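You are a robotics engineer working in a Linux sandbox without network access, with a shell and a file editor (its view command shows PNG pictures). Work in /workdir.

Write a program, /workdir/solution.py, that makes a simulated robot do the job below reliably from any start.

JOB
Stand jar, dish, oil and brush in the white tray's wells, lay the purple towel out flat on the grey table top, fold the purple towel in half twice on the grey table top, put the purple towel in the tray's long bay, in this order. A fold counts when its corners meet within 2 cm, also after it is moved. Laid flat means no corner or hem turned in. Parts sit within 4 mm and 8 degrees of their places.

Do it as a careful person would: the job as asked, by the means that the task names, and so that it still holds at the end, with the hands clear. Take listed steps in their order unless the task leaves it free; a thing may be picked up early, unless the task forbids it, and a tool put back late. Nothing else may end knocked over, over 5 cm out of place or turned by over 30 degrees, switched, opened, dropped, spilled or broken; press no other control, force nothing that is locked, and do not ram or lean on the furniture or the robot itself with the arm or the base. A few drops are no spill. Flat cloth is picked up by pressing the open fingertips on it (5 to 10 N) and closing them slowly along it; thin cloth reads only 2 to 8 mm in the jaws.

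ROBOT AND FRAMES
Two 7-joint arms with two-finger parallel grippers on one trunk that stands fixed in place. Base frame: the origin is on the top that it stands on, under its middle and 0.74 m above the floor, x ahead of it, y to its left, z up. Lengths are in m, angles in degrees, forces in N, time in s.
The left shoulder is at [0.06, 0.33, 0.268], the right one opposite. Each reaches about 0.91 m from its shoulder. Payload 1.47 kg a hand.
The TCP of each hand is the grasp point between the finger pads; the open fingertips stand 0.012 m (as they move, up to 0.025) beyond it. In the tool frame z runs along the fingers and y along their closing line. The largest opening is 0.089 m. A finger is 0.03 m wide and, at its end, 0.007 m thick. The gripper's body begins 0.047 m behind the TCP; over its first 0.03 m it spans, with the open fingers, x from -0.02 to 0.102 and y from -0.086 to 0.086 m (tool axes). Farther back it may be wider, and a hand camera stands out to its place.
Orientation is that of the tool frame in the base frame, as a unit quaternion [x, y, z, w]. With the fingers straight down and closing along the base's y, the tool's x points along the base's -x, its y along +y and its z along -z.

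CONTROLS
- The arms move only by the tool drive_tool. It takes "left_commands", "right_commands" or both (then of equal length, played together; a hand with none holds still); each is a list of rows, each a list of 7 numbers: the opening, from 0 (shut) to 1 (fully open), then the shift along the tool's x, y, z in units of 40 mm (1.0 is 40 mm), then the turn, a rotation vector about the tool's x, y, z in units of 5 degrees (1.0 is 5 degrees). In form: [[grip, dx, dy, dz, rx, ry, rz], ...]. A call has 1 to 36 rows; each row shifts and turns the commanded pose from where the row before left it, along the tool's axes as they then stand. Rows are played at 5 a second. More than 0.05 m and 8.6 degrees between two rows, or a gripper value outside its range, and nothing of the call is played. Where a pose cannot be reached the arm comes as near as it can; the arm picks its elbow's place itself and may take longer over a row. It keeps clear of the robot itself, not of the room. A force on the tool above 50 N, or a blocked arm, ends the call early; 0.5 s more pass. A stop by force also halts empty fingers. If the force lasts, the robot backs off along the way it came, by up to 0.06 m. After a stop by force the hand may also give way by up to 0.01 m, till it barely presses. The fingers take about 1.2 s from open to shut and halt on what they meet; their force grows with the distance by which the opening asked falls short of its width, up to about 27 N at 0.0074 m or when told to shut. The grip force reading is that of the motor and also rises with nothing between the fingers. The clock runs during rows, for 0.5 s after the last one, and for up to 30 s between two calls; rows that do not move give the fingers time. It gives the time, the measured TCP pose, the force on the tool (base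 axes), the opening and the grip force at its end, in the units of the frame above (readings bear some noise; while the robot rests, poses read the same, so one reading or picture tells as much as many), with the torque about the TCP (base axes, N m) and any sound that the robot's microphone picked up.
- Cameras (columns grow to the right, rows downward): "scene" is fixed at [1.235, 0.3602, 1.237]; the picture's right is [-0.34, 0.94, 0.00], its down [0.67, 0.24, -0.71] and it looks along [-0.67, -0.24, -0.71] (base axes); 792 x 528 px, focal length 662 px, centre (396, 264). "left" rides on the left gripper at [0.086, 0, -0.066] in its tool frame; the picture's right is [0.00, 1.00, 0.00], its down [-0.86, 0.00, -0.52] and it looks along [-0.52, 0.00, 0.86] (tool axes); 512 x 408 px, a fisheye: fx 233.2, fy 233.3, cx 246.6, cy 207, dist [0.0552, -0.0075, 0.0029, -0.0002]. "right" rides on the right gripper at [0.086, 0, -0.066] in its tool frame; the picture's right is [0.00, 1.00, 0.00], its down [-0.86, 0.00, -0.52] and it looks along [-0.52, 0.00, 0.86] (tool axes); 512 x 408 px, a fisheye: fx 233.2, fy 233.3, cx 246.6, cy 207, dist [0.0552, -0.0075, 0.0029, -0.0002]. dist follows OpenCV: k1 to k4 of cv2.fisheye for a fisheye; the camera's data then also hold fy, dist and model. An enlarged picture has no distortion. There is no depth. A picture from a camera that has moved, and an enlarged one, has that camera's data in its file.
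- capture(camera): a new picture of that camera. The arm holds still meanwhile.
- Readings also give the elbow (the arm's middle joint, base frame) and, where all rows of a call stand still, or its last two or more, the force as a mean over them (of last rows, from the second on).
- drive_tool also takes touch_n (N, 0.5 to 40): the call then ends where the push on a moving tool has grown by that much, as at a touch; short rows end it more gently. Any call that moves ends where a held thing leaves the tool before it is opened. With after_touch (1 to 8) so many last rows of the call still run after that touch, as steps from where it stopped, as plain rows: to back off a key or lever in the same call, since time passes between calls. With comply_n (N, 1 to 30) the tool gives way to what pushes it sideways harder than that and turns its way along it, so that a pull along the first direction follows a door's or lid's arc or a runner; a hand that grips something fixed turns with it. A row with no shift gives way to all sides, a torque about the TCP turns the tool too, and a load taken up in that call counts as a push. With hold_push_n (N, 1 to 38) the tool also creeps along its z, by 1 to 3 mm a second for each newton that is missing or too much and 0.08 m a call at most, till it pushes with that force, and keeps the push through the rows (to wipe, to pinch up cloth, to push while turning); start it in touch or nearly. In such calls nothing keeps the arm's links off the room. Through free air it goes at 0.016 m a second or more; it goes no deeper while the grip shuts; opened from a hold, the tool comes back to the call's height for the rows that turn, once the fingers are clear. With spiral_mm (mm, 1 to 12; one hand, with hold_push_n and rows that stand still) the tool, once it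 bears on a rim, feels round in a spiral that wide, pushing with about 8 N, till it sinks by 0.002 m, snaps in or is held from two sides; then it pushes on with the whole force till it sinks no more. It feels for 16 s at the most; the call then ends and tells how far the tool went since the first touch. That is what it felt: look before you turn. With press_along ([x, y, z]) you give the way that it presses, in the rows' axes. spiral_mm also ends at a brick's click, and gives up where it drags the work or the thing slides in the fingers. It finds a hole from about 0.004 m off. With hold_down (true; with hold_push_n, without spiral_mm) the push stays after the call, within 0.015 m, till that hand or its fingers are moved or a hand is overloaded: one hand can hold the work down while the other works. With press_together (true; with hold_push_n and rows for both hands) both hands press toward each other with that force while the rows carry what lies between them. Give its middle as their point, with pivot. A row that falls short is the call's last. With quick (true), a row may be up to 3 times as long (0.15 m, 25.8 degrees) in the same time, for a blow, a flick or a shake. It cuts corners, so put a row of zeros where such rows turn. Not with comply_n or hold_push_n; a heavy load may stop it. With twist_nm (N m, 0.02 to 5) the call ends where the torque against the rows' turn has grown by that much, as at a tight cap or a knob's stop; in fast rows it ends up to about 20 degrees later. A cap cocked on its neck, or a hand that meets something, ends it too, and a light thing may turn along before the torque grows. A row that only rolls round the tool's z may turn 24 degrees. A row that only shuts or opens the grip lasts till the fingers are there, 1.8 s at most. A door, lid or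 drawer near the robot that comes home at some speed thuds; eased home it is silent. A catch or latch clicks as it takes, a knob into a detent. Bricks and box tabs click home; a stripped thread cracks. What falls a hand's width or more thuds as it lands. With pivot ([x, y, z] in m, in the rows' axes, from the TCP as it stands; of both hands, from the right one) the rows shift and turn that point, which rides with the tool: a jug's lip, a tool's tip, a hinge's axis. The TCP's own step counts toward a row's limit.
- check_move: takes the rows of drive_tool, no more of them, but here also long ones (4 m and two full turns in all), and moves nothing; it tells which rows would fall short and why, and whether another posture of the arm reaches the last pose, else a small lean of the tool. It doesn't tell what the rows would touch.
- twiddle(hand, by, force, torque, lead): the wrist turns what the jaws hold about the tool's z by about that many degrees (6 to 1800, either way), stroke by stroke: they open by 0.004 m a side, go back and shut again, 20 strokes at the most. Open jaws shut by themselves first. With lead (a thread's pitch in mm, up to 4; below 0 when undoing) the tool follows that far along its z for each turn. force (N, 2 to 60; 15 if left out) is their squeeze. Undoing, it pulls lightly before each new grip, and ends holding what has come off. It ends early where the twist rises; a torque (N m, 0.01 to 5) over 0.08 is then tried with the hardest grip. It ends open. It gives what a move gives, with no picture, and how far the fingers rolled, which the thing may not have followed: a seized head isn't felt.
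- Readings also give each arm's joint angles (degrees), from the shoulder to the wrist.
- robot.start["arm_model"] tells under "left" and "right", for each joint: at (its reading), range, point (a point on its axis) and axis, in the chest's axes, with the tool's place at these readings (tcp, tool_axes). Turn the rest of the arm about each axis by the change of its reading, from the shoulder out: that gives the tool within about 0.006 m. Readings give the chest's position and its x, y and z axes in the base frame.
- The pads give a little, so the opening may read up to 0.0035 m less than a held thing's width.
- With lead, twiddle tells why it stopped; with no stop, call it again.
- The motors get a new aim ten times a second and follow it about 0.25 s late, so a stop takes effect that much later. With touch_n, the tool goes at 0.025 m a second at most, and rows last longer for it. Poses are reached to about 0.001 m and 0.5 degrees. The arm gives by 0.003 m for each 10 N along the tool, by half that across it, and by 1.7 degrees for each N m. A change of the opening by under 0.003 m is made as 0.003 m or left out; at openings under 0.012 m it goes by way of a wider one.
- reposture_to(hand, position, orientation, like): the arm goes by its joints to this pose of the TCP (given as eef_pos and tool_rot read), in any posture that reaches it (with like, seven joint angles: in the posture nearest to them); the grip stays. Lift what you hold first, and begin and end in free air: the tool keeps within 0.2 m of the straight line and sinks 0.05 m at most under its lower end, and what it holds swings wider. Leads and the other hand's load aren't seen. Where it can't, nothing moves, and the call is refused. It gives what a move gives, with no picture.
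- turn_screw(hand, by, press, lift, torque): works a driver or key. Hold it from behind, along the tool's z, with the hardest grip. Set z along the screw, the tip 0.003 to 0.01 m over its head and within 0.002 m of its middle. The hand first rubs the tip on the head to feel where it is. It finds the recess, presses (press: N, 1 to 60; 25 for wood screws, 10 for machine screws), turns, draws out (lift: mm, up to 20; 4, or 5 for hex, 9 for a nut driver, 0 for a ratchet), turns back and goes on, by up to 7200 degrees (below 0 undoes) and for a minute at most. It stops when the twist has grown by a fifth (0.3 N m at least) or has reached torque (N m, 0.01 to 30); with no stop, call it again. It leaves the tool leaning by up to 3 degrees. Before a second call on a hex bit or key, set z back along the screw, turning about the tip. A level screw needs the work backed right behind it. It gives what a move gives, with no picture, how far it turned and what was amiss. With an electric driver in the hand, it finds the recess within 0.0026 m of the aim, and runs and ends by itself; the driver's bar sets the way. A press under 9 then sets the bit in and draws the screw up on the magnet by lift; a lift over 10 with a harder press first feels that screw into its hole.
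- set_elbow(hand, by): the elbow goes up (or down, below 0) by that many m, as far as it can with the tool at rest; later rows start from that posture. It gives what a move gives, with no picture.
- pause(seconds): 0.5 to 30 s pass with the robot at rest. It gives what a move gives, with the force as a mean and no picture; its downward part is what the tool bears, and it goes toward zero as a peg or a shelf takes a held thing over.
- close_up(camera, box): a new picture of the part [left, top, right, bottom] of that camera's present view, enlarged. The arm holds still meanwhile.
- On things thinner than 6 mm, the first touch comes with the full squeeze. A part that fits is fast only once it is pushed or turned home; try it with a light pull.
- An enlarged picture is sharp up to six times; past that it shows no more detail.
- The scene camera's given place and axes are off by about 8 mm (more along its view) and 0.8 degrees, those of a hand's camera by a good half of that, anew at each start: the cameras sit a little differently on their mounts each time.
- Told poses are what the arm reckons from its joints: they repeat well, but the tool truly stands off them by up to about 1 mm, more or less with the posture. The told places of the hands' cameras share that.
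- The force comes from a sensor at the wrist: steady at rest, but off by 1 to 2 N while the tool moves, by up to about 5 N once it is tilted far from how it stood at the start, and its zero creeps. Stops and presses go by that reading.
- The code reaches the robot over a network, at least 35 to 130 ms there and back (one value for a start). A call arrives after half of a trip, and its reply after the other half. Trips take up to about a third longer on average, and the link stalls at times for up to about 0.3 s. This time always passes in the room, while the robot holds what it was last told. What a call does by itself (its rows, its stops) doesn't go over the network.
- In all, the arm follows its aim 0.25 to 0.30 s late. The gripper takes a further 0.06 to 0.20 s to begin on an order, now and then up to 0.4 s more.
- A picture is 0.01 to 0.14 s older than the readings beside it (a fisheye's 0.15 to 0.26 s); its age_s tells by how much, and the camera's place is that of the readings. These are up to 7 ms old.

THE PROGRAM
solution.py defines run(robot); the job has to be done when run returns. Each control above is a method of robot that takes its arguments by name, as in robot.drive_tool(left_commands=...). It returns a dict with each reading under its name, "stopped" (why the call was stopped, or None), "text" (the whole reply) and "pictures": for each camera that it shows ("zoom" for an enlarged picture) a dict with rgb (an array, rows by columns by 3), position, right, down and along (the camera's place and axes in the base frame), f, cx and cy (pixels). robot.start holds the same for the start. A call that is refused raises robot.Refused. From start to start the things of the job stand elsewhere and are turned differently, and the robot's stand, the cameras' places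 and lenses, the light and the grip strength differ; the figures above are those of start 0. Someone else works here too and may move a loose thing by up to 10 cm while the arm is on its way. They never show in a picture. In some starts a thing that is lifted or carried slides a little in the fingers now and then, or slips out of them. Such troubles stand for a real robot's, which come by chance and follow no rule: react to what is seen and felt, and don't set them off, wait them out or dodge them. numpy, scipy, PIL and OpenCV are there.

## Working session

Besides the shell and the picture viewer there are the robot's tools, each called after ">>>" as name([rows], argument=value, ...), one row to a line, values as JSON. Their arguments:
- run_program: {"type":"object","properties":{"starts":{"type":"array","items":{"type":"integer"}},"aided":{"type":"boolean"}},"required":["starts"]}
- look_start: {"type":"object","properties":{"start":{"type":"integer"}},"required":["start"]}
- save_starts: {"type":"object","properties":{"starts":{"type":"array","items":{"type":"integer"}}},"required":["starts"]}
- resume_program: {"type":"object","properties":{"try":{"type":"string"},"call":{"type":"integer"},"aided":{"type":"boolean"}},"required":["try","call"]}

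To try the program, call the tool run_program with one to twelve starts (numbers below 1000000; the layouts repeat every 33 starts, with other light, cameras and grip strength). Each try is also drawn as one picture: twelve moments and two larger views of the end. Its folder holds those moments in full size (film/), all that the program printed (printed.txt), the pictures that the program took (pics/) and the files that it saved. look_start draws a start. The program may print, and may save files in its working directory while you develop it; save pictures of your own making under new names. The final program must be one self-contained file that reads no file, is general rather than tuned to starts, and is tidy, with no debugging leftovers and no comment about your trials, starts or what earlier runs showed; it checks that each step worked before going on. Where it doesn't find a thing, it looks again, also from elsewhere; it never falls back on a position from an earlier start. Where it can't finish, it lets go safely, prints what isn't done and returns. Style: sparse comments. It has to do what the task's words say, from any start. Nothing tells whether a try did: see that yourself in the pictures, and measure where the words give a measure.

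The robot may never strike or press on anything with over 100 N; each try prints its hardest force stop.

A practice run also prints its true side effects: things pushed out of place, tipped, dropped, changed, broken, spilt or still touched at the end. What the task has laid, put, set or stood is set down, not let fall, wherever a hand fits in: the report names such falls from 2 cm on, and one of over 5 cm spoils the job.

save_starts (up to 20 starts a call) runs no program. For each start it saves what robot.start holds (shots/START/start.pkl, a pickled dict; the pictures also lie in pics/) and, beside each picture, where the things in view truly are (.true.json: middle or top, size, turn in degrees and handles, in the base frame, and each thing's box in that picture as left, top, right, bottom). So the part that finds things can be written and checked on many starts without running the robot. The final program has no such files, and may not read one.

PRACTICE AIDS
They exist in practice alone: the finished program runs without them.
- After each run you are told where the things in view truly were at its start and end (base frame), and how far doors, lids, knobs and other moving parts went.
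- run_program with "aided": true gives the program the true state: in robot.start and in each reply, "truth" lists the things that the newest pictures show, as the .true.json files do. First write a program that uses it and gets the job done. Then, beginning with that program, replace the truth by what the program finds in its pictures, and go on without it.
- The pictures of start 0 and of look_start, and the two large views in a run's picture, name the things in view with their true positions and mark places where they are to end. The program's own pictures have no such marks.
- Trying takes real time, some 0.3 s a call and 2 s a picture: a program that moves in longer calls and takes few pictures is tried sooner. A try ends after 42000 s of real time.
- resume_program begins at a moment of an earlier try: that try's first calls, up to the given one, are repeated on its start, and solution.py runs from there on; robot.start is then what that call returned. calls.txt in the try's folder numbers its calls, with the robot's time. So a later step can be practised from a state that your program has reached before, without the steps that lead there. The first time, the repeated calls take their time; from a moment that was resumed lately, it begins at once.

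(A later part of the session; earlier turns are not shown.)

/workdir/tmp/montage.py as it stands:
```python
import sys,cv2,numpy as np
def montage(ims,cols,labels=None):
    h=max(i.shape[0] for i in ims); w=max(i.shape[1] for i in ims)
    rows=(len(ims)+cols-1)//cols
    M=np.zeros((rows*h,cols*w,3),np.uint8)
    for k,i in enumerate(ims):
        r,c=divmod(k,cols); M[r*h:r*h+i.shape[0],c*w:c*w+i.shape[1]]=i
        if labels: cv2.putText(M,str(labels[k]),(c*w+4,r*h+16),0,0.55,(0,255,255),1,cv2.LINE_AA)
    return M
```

View /workdir/tmp/m0.jpg

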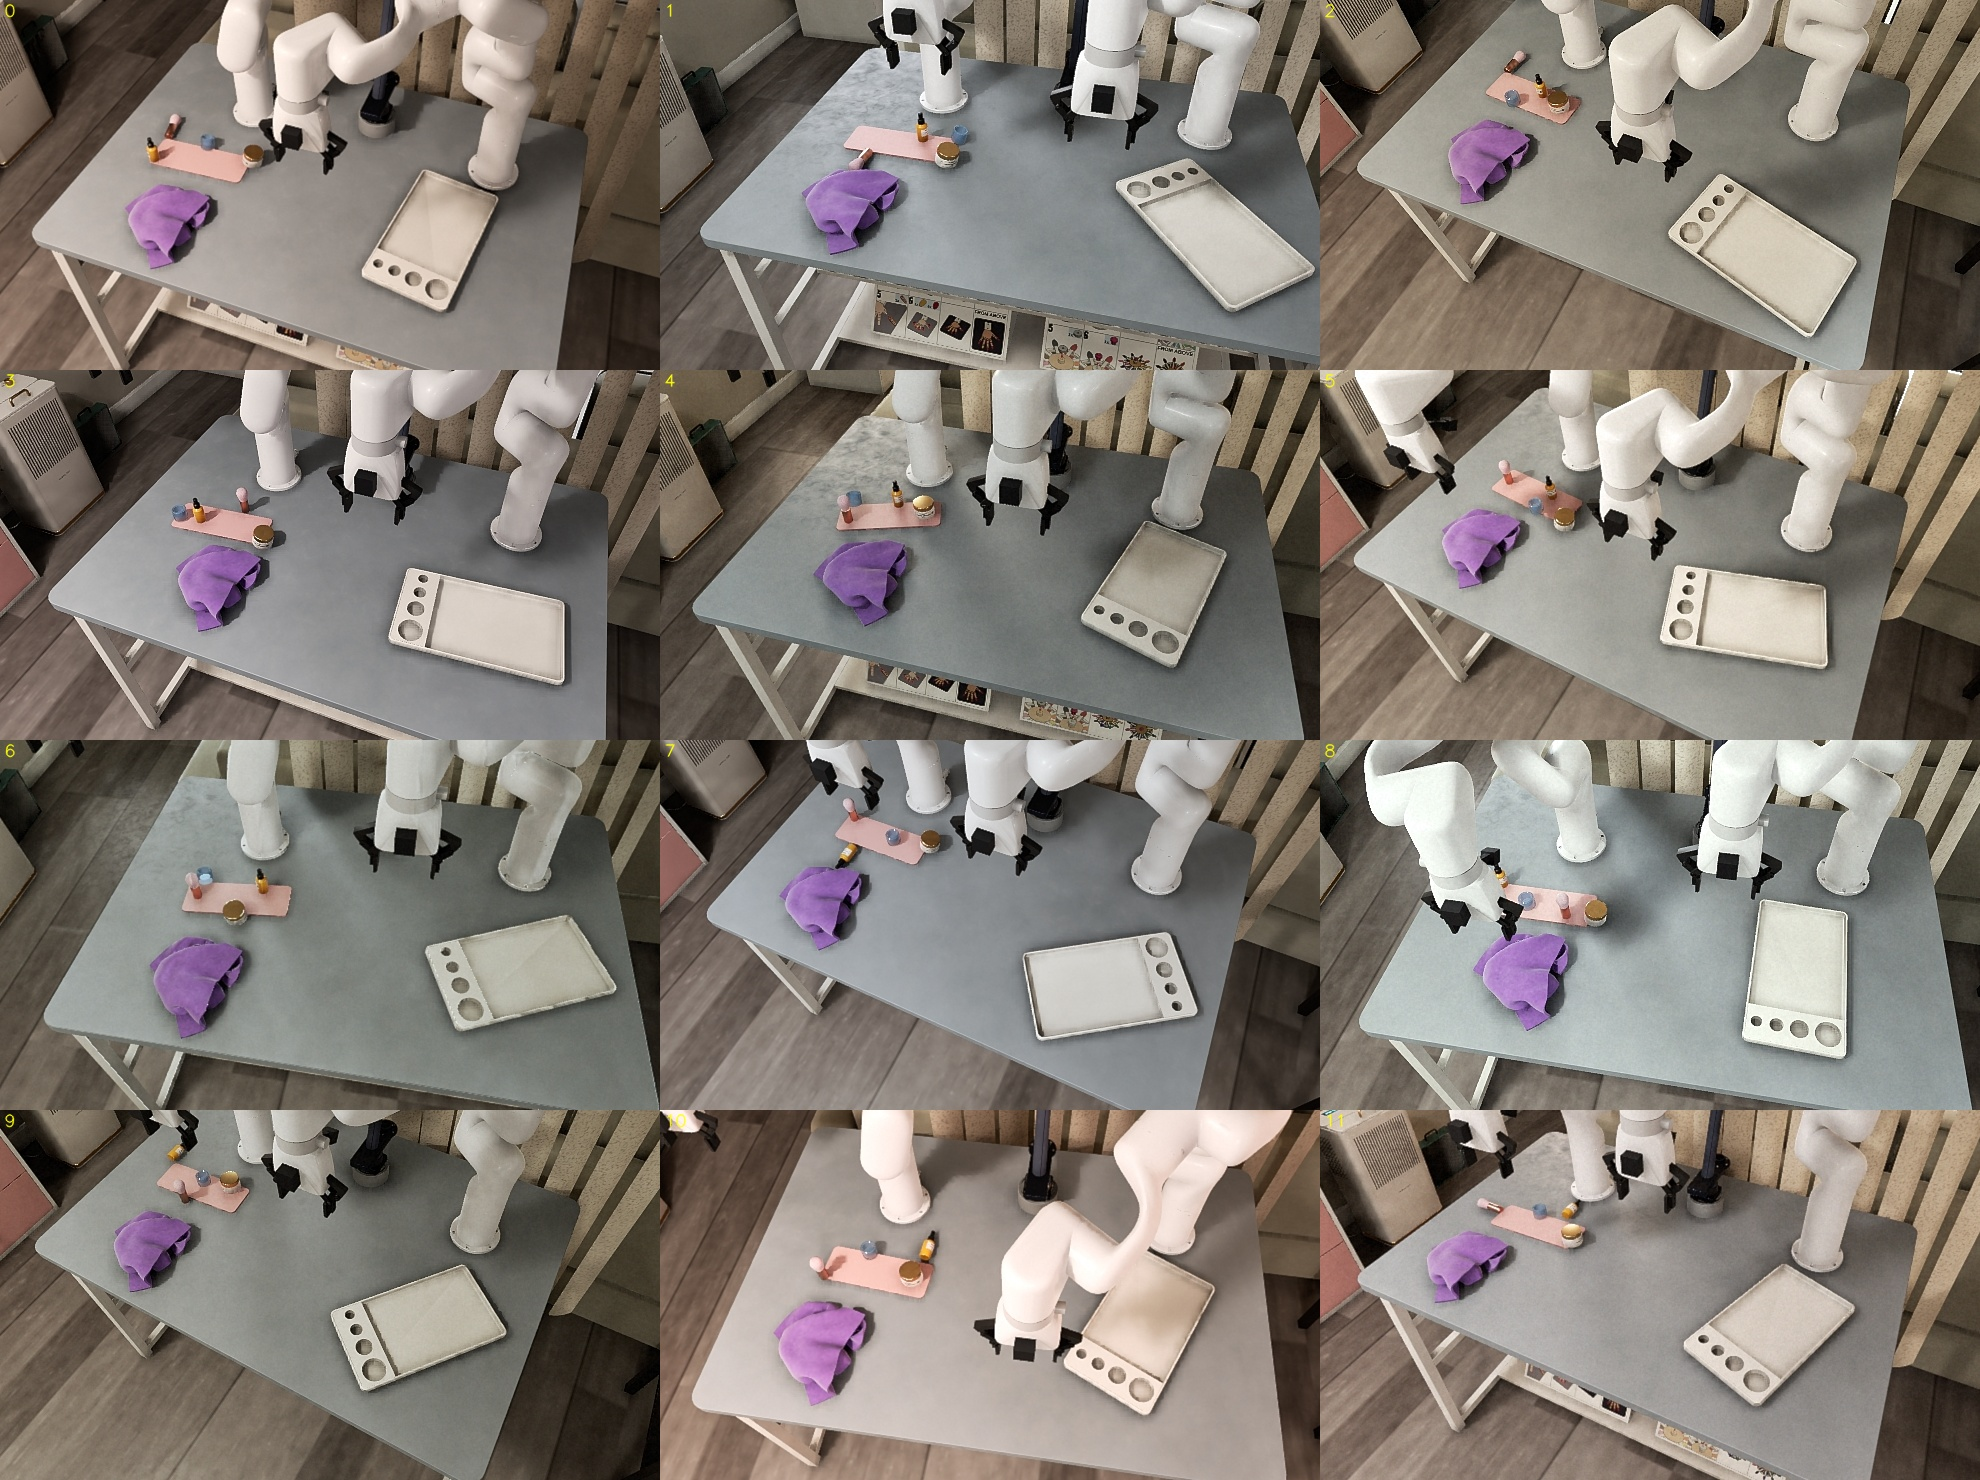

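View /workdir/tmp/m1.jpg

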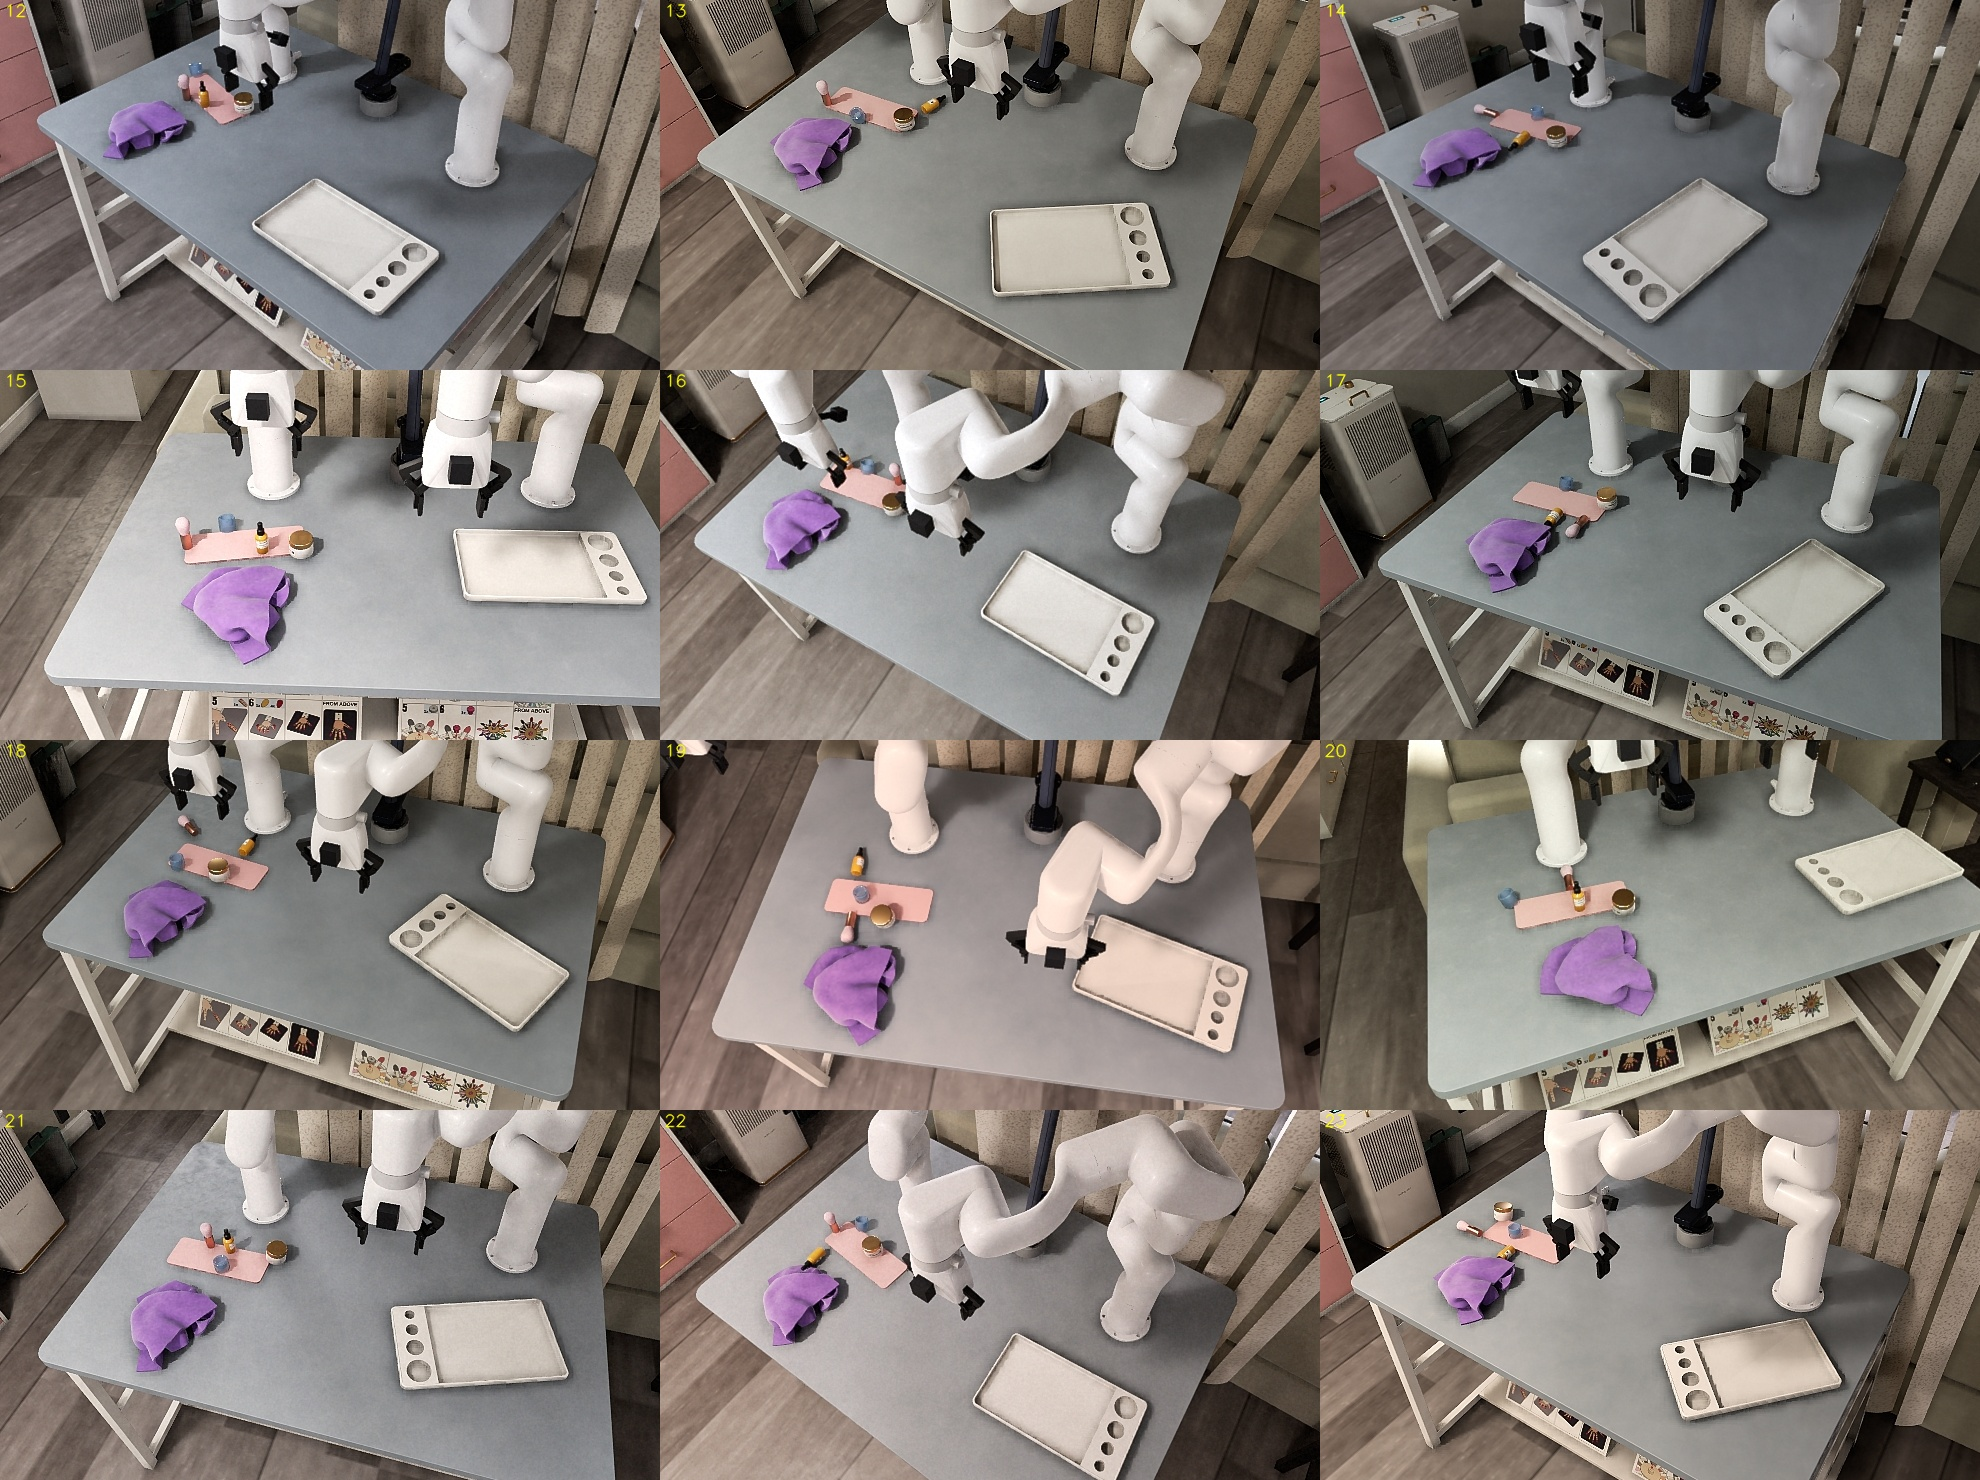

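View /workdir/tmp/m2.jpg

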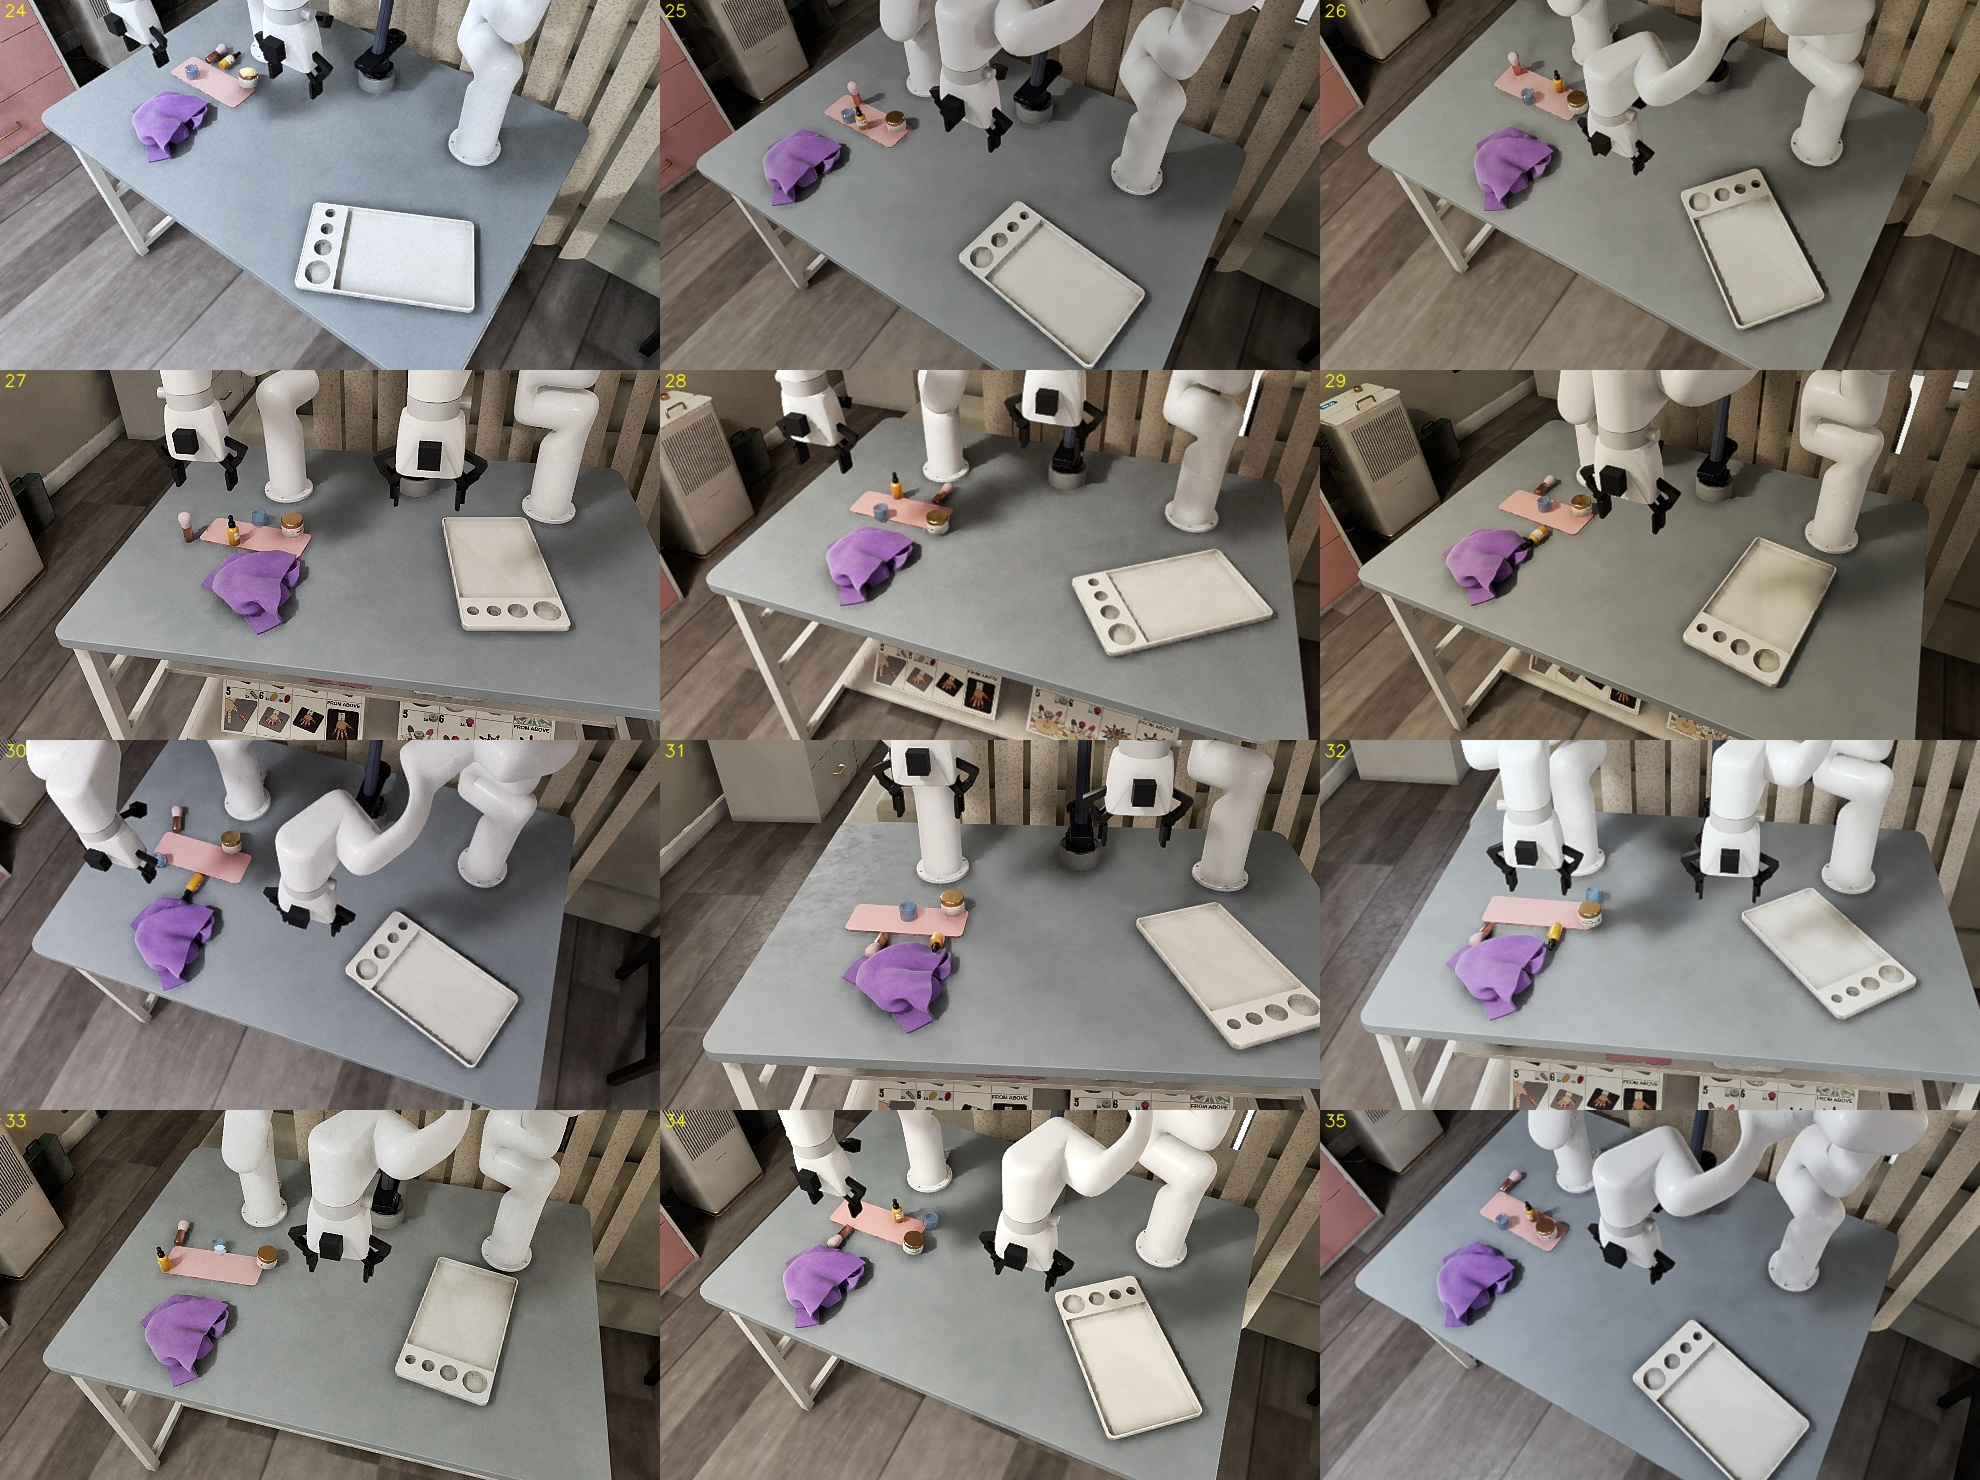

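```bash
cd /workdir; mkdir -p dev; cat > dev/lib0.py <<'E'
import time, pickle, json
import numpy as np, cv2
from scipy.spatial.transform import Rotation as Rot, Slerp
np.set_printoptions(precision=4, suppress=True, linewidth=200)
DOWN = np.array([[-1.,0,0],[0,1,0],[0,0,-1]])
def rz(d): return Rot.from_euler('z', d, degrees=True).as_matrix()
def ry(d): return Rot.from_euler('y', d, degrees=True).as_matrix()
def rx(d): return Rot.from_euler('x', d, degrees=True).as_matrix()
class B:
    def __init__(s, robot):
        s.r = robot; s.last = robot.start; s.grip = {h: min(1,robot.start[h+'_grip_width']/0.0887) for h in ('left','right')}; s.n=0
    def pose(s, h):
        return np.array(s.last[h+'_eef_pos']), Rot.from_quat(s.last[h+'_tool_rot']).as_matrix()
    def rows(s, h, p1, R1, n, g):
        p, R = s.pose(h)
        d = (np.array(p1)-p)/n; rv = Rot.from_matrix(R.T@R1).as_rotvec()/n
        out=[]
        for i in range(n):
            out.append([float(g)]+list(R.T@d/0.04)+list(np.degrees(rv)/5)); R = R@Rot.from_rotvec(rv).as_matrix()
        return out
    def move(s, step=0.04, n=None, **kw):
        t={h:kw.pop(h) for h in ('left','right') if h in kw}
        if n is None:
            n=1
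            for h,(p1,R1,*g) in t.items():
                p,R=s.pose(h)
                n=max(n,int(np.ceil(np.linalg.norm(p1-p)/step)),int(np.ceil(np.degrees(Rot.from_matrix(R.T@R1).magnitude())/8)))
        for h,(p1,R1,*g) in t.items():
            if g: s.grip[h]=g[0]
            kw[h+'_commands']=s.rows(h,p1,R1,n,s.grip[h])
        t0=time.time()
        s.last=s.r.drive_tool(**kw)
        print('move n',n,'real %.1f'%(time.time()-t0),'t',s.last['time'],s.last['stopped'],{h:(s.last[h+'_eef_pos'],s.last[h+'_wrist_force'],s.last[h+'_grip_width'],s.last[h+'_joint angles']) for h in t}, list(s.last.get('pictures',{})))
        return s.last
    def snap(s, cam, box=None):
        t0=time.time()
        o = s.r.capture(camera=cam) if box is None else s.r.close_up(camera=cam, box=box)
        print('snap real %.1f'%(time.time()-t0), list(o.get('pictures',{})), o.get('time'))
        pickle.dump(o, open('snap%02d.pkl'%s.n,'wb')); s.n+=1
        return o
def proj(c,P):
    d=np.array(P)-c['position']; x,y,z=d@c['right'],d@c['down'],d@c['along']
    return c['cx']+c['f']*x/z, c['cy']+c['f']*y/z
def truth(o,n):
    for t in o['truth'] if isinstance(o['truth'],list) else o['truth']['things']:
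        if t['name']==n: return t
E
cat > dev/e1.py <<'E'
def run(robot):
    b=B(robot)
    print([a for a in dir(robot) if not a.startswith('_')])
    print(robot.start.get('truth'))
    c=robot.start['pictures']['scene']
    for P,w in (((0.48,-0.365,0.02),70),((0.26,-0.38,0.02),80),((0.45,0.22,0.01),70)):
        u,v=proj(c,P)
        o=b.snap('scene',[int(u-w),int(v-w*2/3),int(u+w),int(v+w*2/3)])
    print(o['text']); print({k:(v if k!='rgb' else v.shape) for k,v in o['pictures']['zoom'].items()})
    o=b.move(left=(np.array([0.45,0.2,0.15]),ry(25)@DOWN), right=(np.array([0.27,-0.38,0.15]),ry(0)@DOWN))
    print(o['text'])
    b.snap('left'); b.snap('right')
    b.snap('right',[156,20,356,180])
    o=b.move(right=(np.array([0.48,-0.37,0.15]),ry(0)@DOWN))
    b.snap('right')
    b.snap('right',[156,20,356,180])
    b.snap('scene')
E
cat dev/lib0.py dev/e1.py > solution.py
```

```text
(no output)
```

>>> run_program(starts=[0], aided=true)

```text
start 0: the program ran to its end; ended at 6 s after 11 calls; force stops 0; side effects: none; picture: runs/003_start0/film.png
truly, at the start (base frame, m): manicure tray middle [0.312, 0.238, 0.009], turned -98.0 degrees; hand cream jar middle [0.237, -0.255, 0.024], turned 22.0 degrees; dappen dish middle [0.228, -0.388, 0.02], turned -107.0 degrees; cuticle oil bottle middle [0.316, -0.495, 0.044], turned 0.0 degrees; dust brush middle [0.199, -0.51, 0.013], turned -85.0 degrees; purple towel middle [0.48, -0.365, 0.022], its own corners [[0.4, -0.291, 0.027], [0.607, -0.33, 0.004], [0.48, -0.478, 0.003], [0.477, -0.289, 0.007]], 27% lying open; grey table top top [0.225, -0.05, 0.0], turned 90.0 degrees; tray's long bay top [0.276, 0.243, 0.004], turned -98.0 degrees
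truly, at the end (base frame, m): manicure tray middle [0.312, 0.238, 0.009], turned -98.0 degrees; hand cream jar middle [0.237, -0.255, 0.024], turned 22.0 degrees; dappen dish middle [0.228, -0.388, 0.02], turned -107.0 degrees; cuticle oil bottle middle [0.316, -0.495, 0.044], turned 0.0 degrees; dust brush middle [0.199, -0.51, 0.013], turned -85.0 degrees; purple towel middle [0.48, -0.365, 0.022], its own corners [[0.4, -0.291, 0.027], [0.607, -0.33, 0.004], [0.48, -0.478, 0.003], [0.477, -0.289, 0.007]], 27% lying open; grey table top top [0.225, -0.05, 0.0], turned 90.0 degrees; tray's long bay top [0.276, 0.243, 0.004], turned -98.0 degrees; care board middle [0.279, -0.385, 0.003], turned 93.0 degrees
yaw': 0.0, 'tilt': 0, 'foot_top_z': [0.006, 0.082]}, {'name': 'dust brush', 'centre': [0.199, -0.51, 0.013], 'size': [0.029, 0.029, 0.076], 'yaw': -85.0, 'tilt': 86, 'foot_top_z': [-0.009, 0.035]}, {'name': 'purple towel', 'centre': [0.48, -0.365, 0.022], 'corners': [[0.403, -0.446, 0.005], [0.48, -0.478, 0.003], [0.597, -0.316, 0.003], [0.4, -0.291, 0.027]], 'top_z': 0.053, 'own_corners': [[0.4, -0.291, 0.027], [0.607, -0.33, 0.004], [0.48, -0.478, 0.003], [0.477, -0.289, 0.007]], 'lies_open': 0.27}, {'name': 'grey table top', 'top': [0.225, -0.05, 0.0], 'size': [1.18, 0.78], 'yaw': 90.0}, {'name': "tray's long bay", 'top': [0.276, 0.243, 0.004], 'size': [0.19, 0.266], 'yaw': -98.0}]
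snap real 0.6 ['zoom'] None
snap real 0.5 ['zoom'] None
snap real 0.5 ['zoom'] None
5.66 times; it has an f, cx and cy of its own
{'position': array([1.235 , 0.3602, 1.237 ]), 'right': array([-0.3351,  0.9422,  0.    ]), 'down': array([ 0.6661,  0.2369, -0.7073]), 'along': array([-0.6664, -0.237 , -0.707 ]), 'f': 3742.7, 'cx': 56.6, 'cy': -553.5, 'age_s': 0.031, 'rgb': (528, 792, 3)}
move n 11 real 2.0 t 3.4 None {'left': ([0.4495, 0.201, 0.1496], [0.3, 0.0, 0.1], 0.0887, [8.9, 13.2, 6.4, 112.6, 5.1, 78.5, -166.4]), 'right': ([0.2695, -0.3794, 0.1502], [0.5, 0.2, -0.2], 0.0887, [-48.2, -61.3, 35.3, 168.3, 32.2, 71.1, 139.0])} []
time: 3.4
left_eef_pos: [0.4495, 0.201, 0.1496]
left_tool_rot: [-0.002, 0.976, 0.0, -0.216]
left_wrist_force: [0.3, 0.0, 0.1]
left_ft_torque: [0.0, 0.04, 0.0]
left_grip_width: 0.0887
left_gripper_force: 0.1
left_joint angles: [8.9, 13.2, 6.4, 112.6, 5.1, 78.5, -166.4]
left_elbow: [0.175, 0.3061, 0.5409]
right_eef_pos: [0.2695, -0.3794, 0.1502]
right_tool_rot: [0.0, 1.0, -0.001, -0.001]
right_wrist_force: [0.5, 0.2, -0.2]
right_ft_torque: [-0.04, 0.07, 0.01]
right_grip_width: 0.0887
right_gripper_force: 0.1
right_joint angles: [-48.2, -61.3, 35.3, 168.3, 32.2, 71.1, 139.0]
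right_elbow: [-0.0751, -0.1341, 0.4461]
left joints allow a turn about the tool's z of: [10.0, -350.0]
right joints allow a turn about the tool's z of: [70.0, -360.0]
chest position: [0.0002, -0.0001, 0.2679]
chest axes: [[1.0, 0.0, 0.0], [0.0, 1.0, 0.0], [0.0, 0.0, 1.0]]
snap real 0.6 ['left'] None
snap real 0.7 ['right'] None
snap real 0.5 ['zoom'] None
move n 6 real 1.2 t 5.7 None {'right': ([0.4803, -0.3697, 0.1512], [0.1, -0.1, -0.3], 0.0887, [-83.0, -12.7, 75.9, 133.4, 16.2, 51.0, 162.2])} []
snap real 0.8 ['right'] None
snap real 0.5 ['zoom'] None
snap real 0.6 ['scene'] None
```

```bash
cd /workdir; ls runs/003_start0 runs/003_start0/pics; cat runs/003_start0/calls.txt; head -c 600 runs/003_start0/printed.txt; python3 - <<'E'
import sys,glob; sys.path.insert(0,'tmp')
from montage import *
fs=sorted(glob.glob('runs/003_start0/pics/*.png'))
print(fs)
fs=[f for f in fs if '000_' not in f]
cv2.imwrite('tmp/a.jpg',montage([cv2.imread(f) for f in fs[:8]],2,[f.split('/')[-1] for f in fs]))
E
```

```text
runs/003_start0:
calls.txt
film
film.png
pics
printed.txt
snap00.pkl
snap01.pkl
snap02.pkl
snap03.pkl
snap04.pkl
snap05.pkl
snap06.pkl
snap07.pkl
snap08.pkl
solution.py

runs/003_start0/pics:
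000_left.json
000_left.png
000_right.json
000_right.png
000_scene.json
000_scene.png
001_zoom.json
001_zoom.png
002_zoom.json
002_zoom.png
003_zoom.json
003_zoom.png
005_left.json
005_left.png
006_right.json
006_right.png
007_zoom.json
007_zoom.png
010_right.json
010_right.png
011_zoom.json
011_zoom.png
012_scene.json
012_scene.png
1 0.1 s close_up
2 0.2 s close_up
3 0.4 s close_up
4 3.4 s drive_tool
5 3.6 s capture
6 3.7 s capture
7 3.8 s close_up
8 5.7 s drive_tool
9 5.8 s capture
10 6.0 s close_up
11 6.1 s capture
['Refused', 'start']
[{'name': 'manicure tray', 'centre': [0.312, 0.238, 0.009], 'size': [0.2, 0.35, 0.018], 'yaw': -98.0, 'tilt': 0, 'foot_top_z': [0.0, 0.018]}, {'name': 'hand cream jar', 'centre': [0.237, -0.255, 0.024], 'size': [0.05, 0.05, 0.038], 'yaw': 22.0, 'tilt': 13, 'foot_top_z': [-0.002, 0.05]}, {'name': 'dappen dish', 'centre': [0.228, -0.388, 0.02], 'size': [0.036, 0.036, 0.03], 'yaw': -107.0, 'tilt': 20, 'foot_top_z': [-0.002, 0.042]}, {'name': 'cuticle oil bottle', 'centre': [0.316, -0.495, 0.044], 'size': [0.026, 0.026, 0.076], 'yaw': 0.0, 'tilt': 0, 'foot_top_z': [0.006, 0.08['runs/003_start0/pics/000_left.png', 'runs/003_start0/pics/000_right.png', 'runs/003_start0/pics/000_scene.png', 'runs/003_start0/pics/001_zoom.png', 'runs/003_start0/pics/002_zoom.png', 'runs/003_start0/pics/003_zoom.png', 'runs/003_start0/pics/005_left.png', 'runs/003_start0/pics/006_right.png', 'runs/003_start0/pics/007_zoom.png', 'runs/003_start0/pics/010_right.png', 'runs/003_start0/pics/011_zoom.png', 'runs/003_start0/pics/012_scene.png']
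```

View /workdir/tmp/a.jpg

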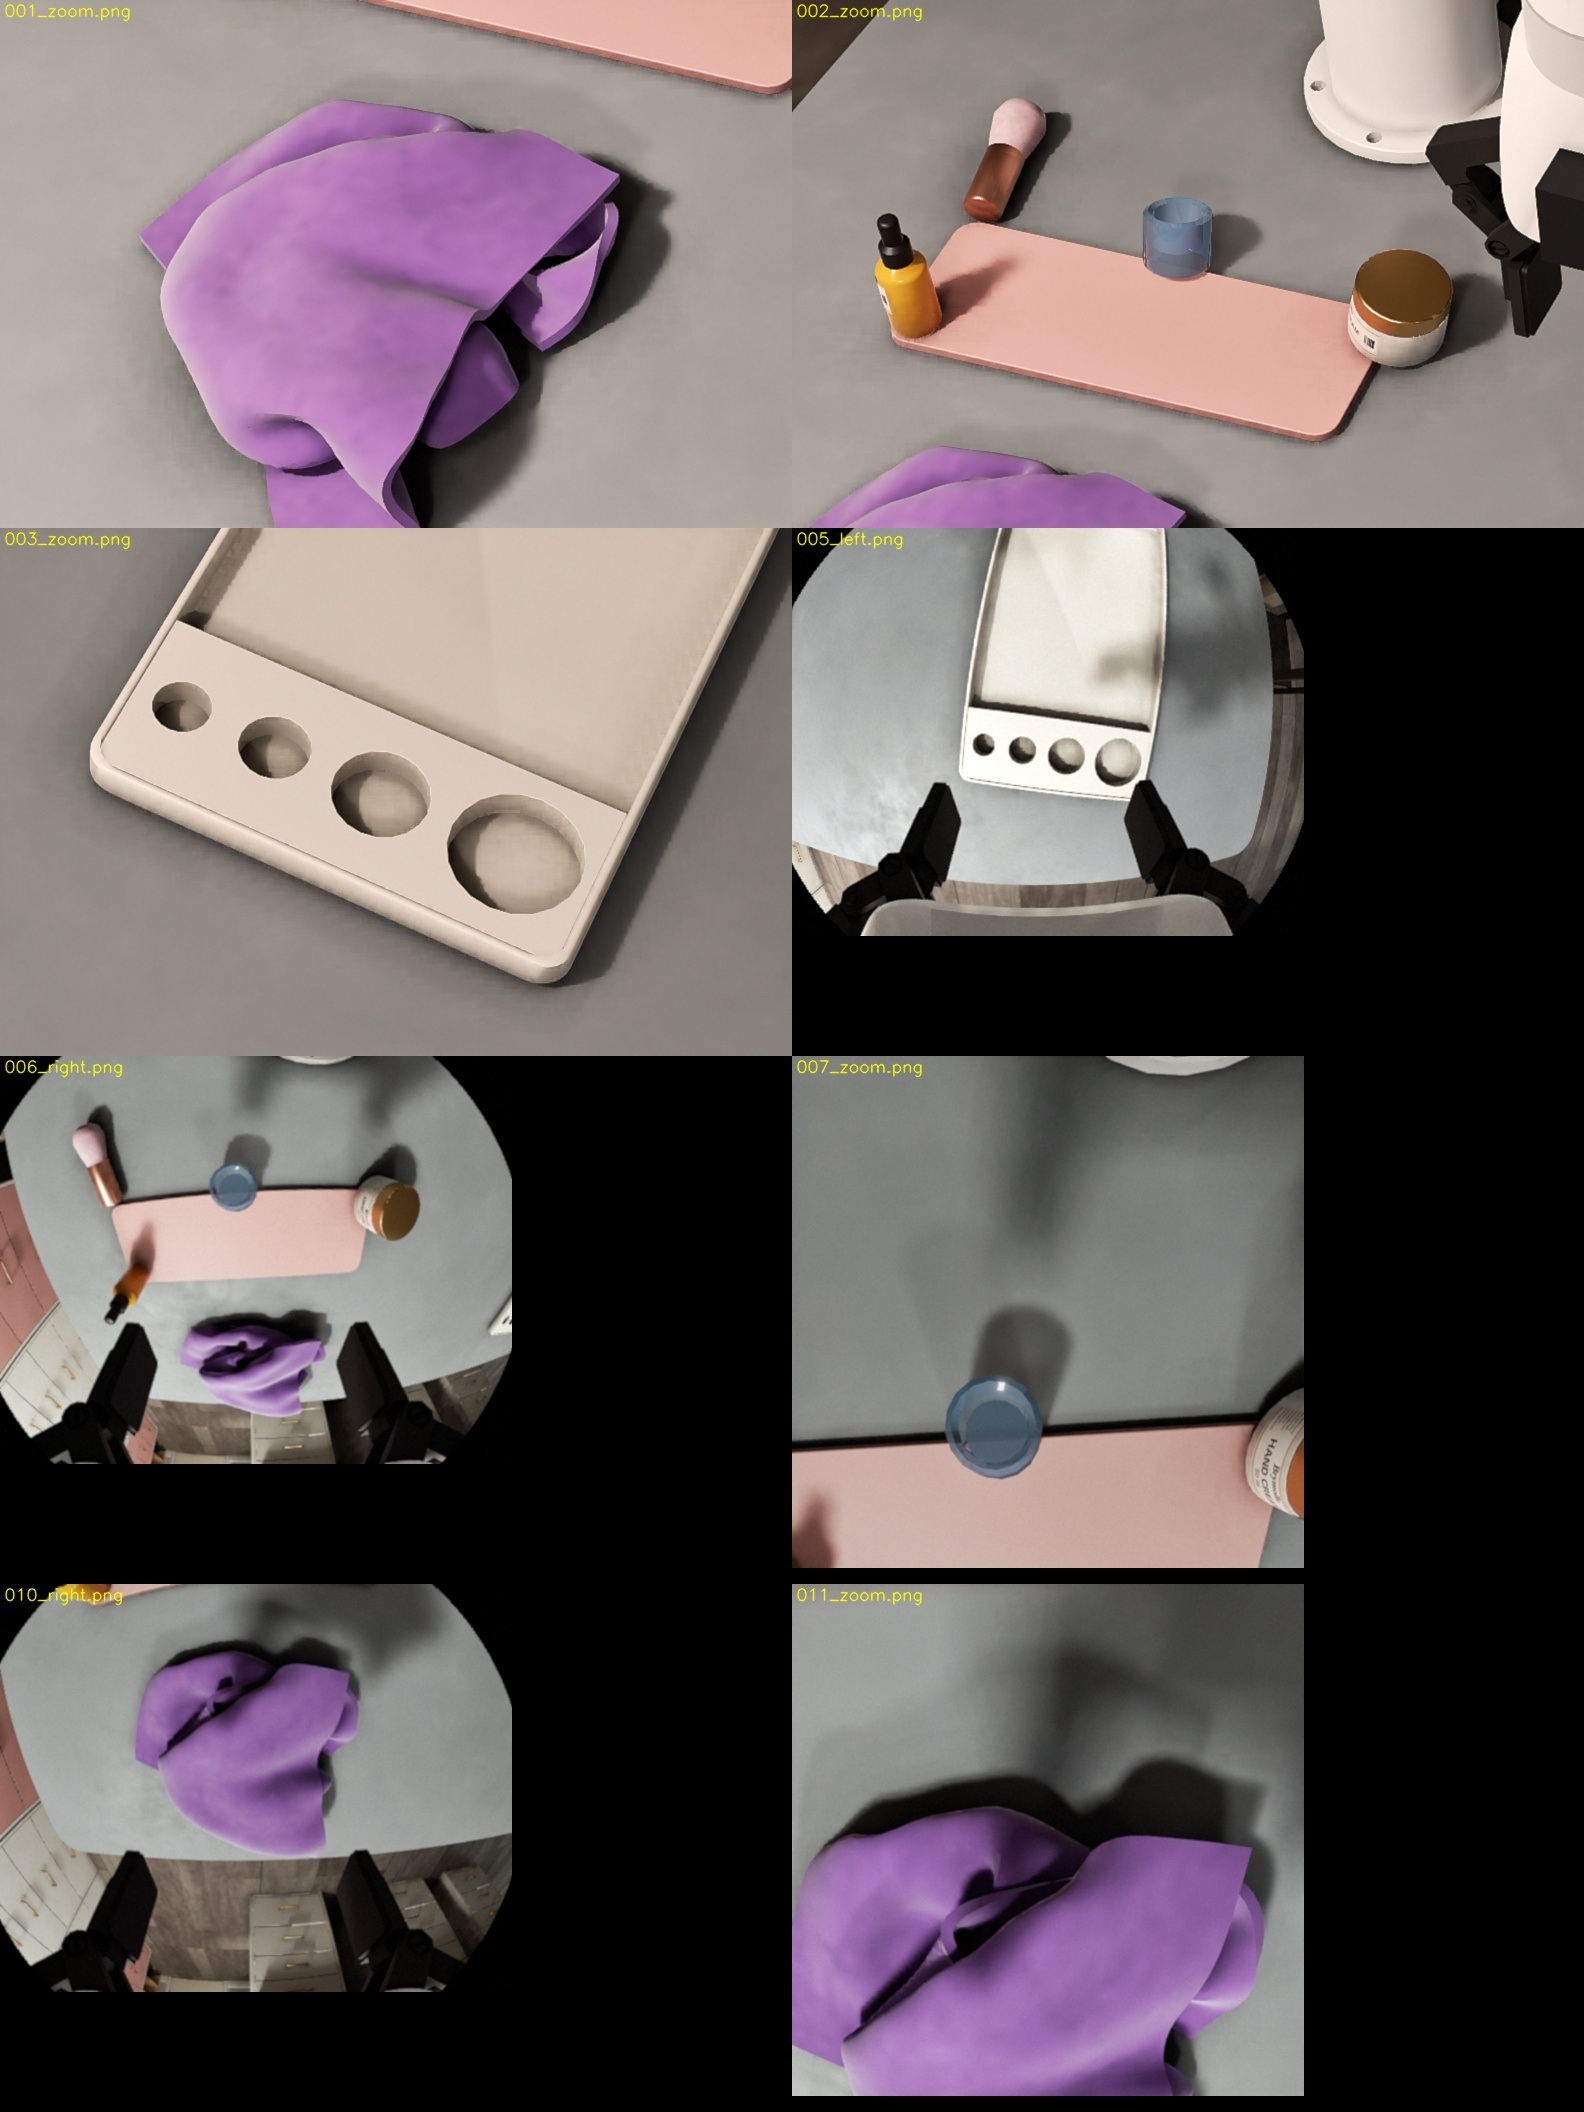

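```bash
cd /workdir; cat >> dev/lib0.py <<'E'
def tool(h, tilt=0, toward=0):
    R = rz(h-180)@DOWN
    ax = np.array([np.sin(np.radians(toward)), -np.cos(np.radians(toward)), 0])
    return Rot.from_rotvec(ax*np.radians(tilt)).as_matrix()@R
def V(*a): return np.array(a,float)
def drv(b,show=True,**kw):
    t0=time.time()
    b.last=o=b.r.drive_tool(**kw)
    if show: print('drv real %.1f'%(time.time()-t0),o['time'],o['stopped'],{h:(o[h+'_eef_pos'],o[h+'_tool_rot'],o[h+'_wrist_force'],o[h+'_grip_width'],o[h+'_gripper_force']) for h in ('left','right') if h+'_commands' in kw})
    return o
def tw(b):
    o=b.r.capture(camera='scene'); t=truth(o,'purple towel'); print('TOWEL',t); return t
E
cat > dev/e2.py <<'E'
def run(robot):
    b=B(robot)
    b.move(left=(V(0.4,0.0,0.04),DOWN,1.0))
    for i in range(3): drv(b,left_commands=[[1,0,0,0,0,0,0]])
    o=drv(b,left_commands=[[1,0,0,0.1,0,0,0]]*12,touch_n=3); print(o['text'])
    for i in range(2): drv(b,left_commands=[[1,0,0,0,0,0,0]]*2)
    drv(b,left_commands=[[1,0,0,0.05,0,0,0]])
    for i in range(2): drv(b,left_commands=[[1,0,0,0,0,0,0]]*2)
    for g in (0.7,0.45,0.3,0.15,0.0):
        drv(b,left_commands=[[g,0,0,-0.4,0,0,0]]+[[g,0,0,0,0,0,0]]*2)
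        o=drv(b,left_commands=[[g,0,0,0.05,0,0,0]]*20,touch_n=2)
        drv(b,left_commands=[[g,0,0,0,0,0,0]]*2)
    drv(b,left_commands=[[0.4,0,0,-0.4,0,0,0]]+[[.4,0,0,0,0,0,0]]*2)
    o=drv(b,left_commands=[[0.4,0,0,0.05,0,0,0]]*20,touch_n=2)
    o=drv(b,left_commands=[[0.4,0,0,0,0,0,0]]*3+[[g,0,0,0,0,0,0] for g in np.linspace(0.4,0,10)]+[[0,0,0,0,0,0,0]]*3,hold_push_n=7); print(o['text'])
    drv(b,left_commands=[[0,0,0,0,0,0,0]]*2)
    b.move(left=(V(0.3,0.2,0.3),DOWN,1.0))
    print(robot.check_move(left_commands=[[1,-20,0,0,0,0,0]]))
    t=truth(robot.start,'purple towel')
    c=np.array(t['own_corners'][0])
    b.move(right=(V(c[0]+.015,c[1]-.015,0.12),tool(180),0.6))
    b.move(right=(V(c[0]+.015,c[1]-.015,0.04),tool(180),0.6))
    o=drv(b,right_commands=[[0.6,0,0,0.1,0,0,0]]*12,touch_n=4)
    o=drv(b,right_commands=[[0.6,0,0,0,0,0,0]]*3+[[g,0,0,0,0,0,0] for g in np.linspace(0.6,0,10)]+[[0,0,0,0,0,0,0]]*3,hold_push_n=7)
    b.snap('right')
    b.move(right=(V(c[0],c[1],0.2),tool(180),0),step=0.02); tw(b)
    b.move(right=(V(0.42,-0.15,0.48),tool(180),0),step=0.02); tw(b)
    b.snap('right')
    robot.pause(seconds=2); tw(b)
E
cat dev/lib0.py dev/e2.py > solution.py
```

```text
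(no output)
```

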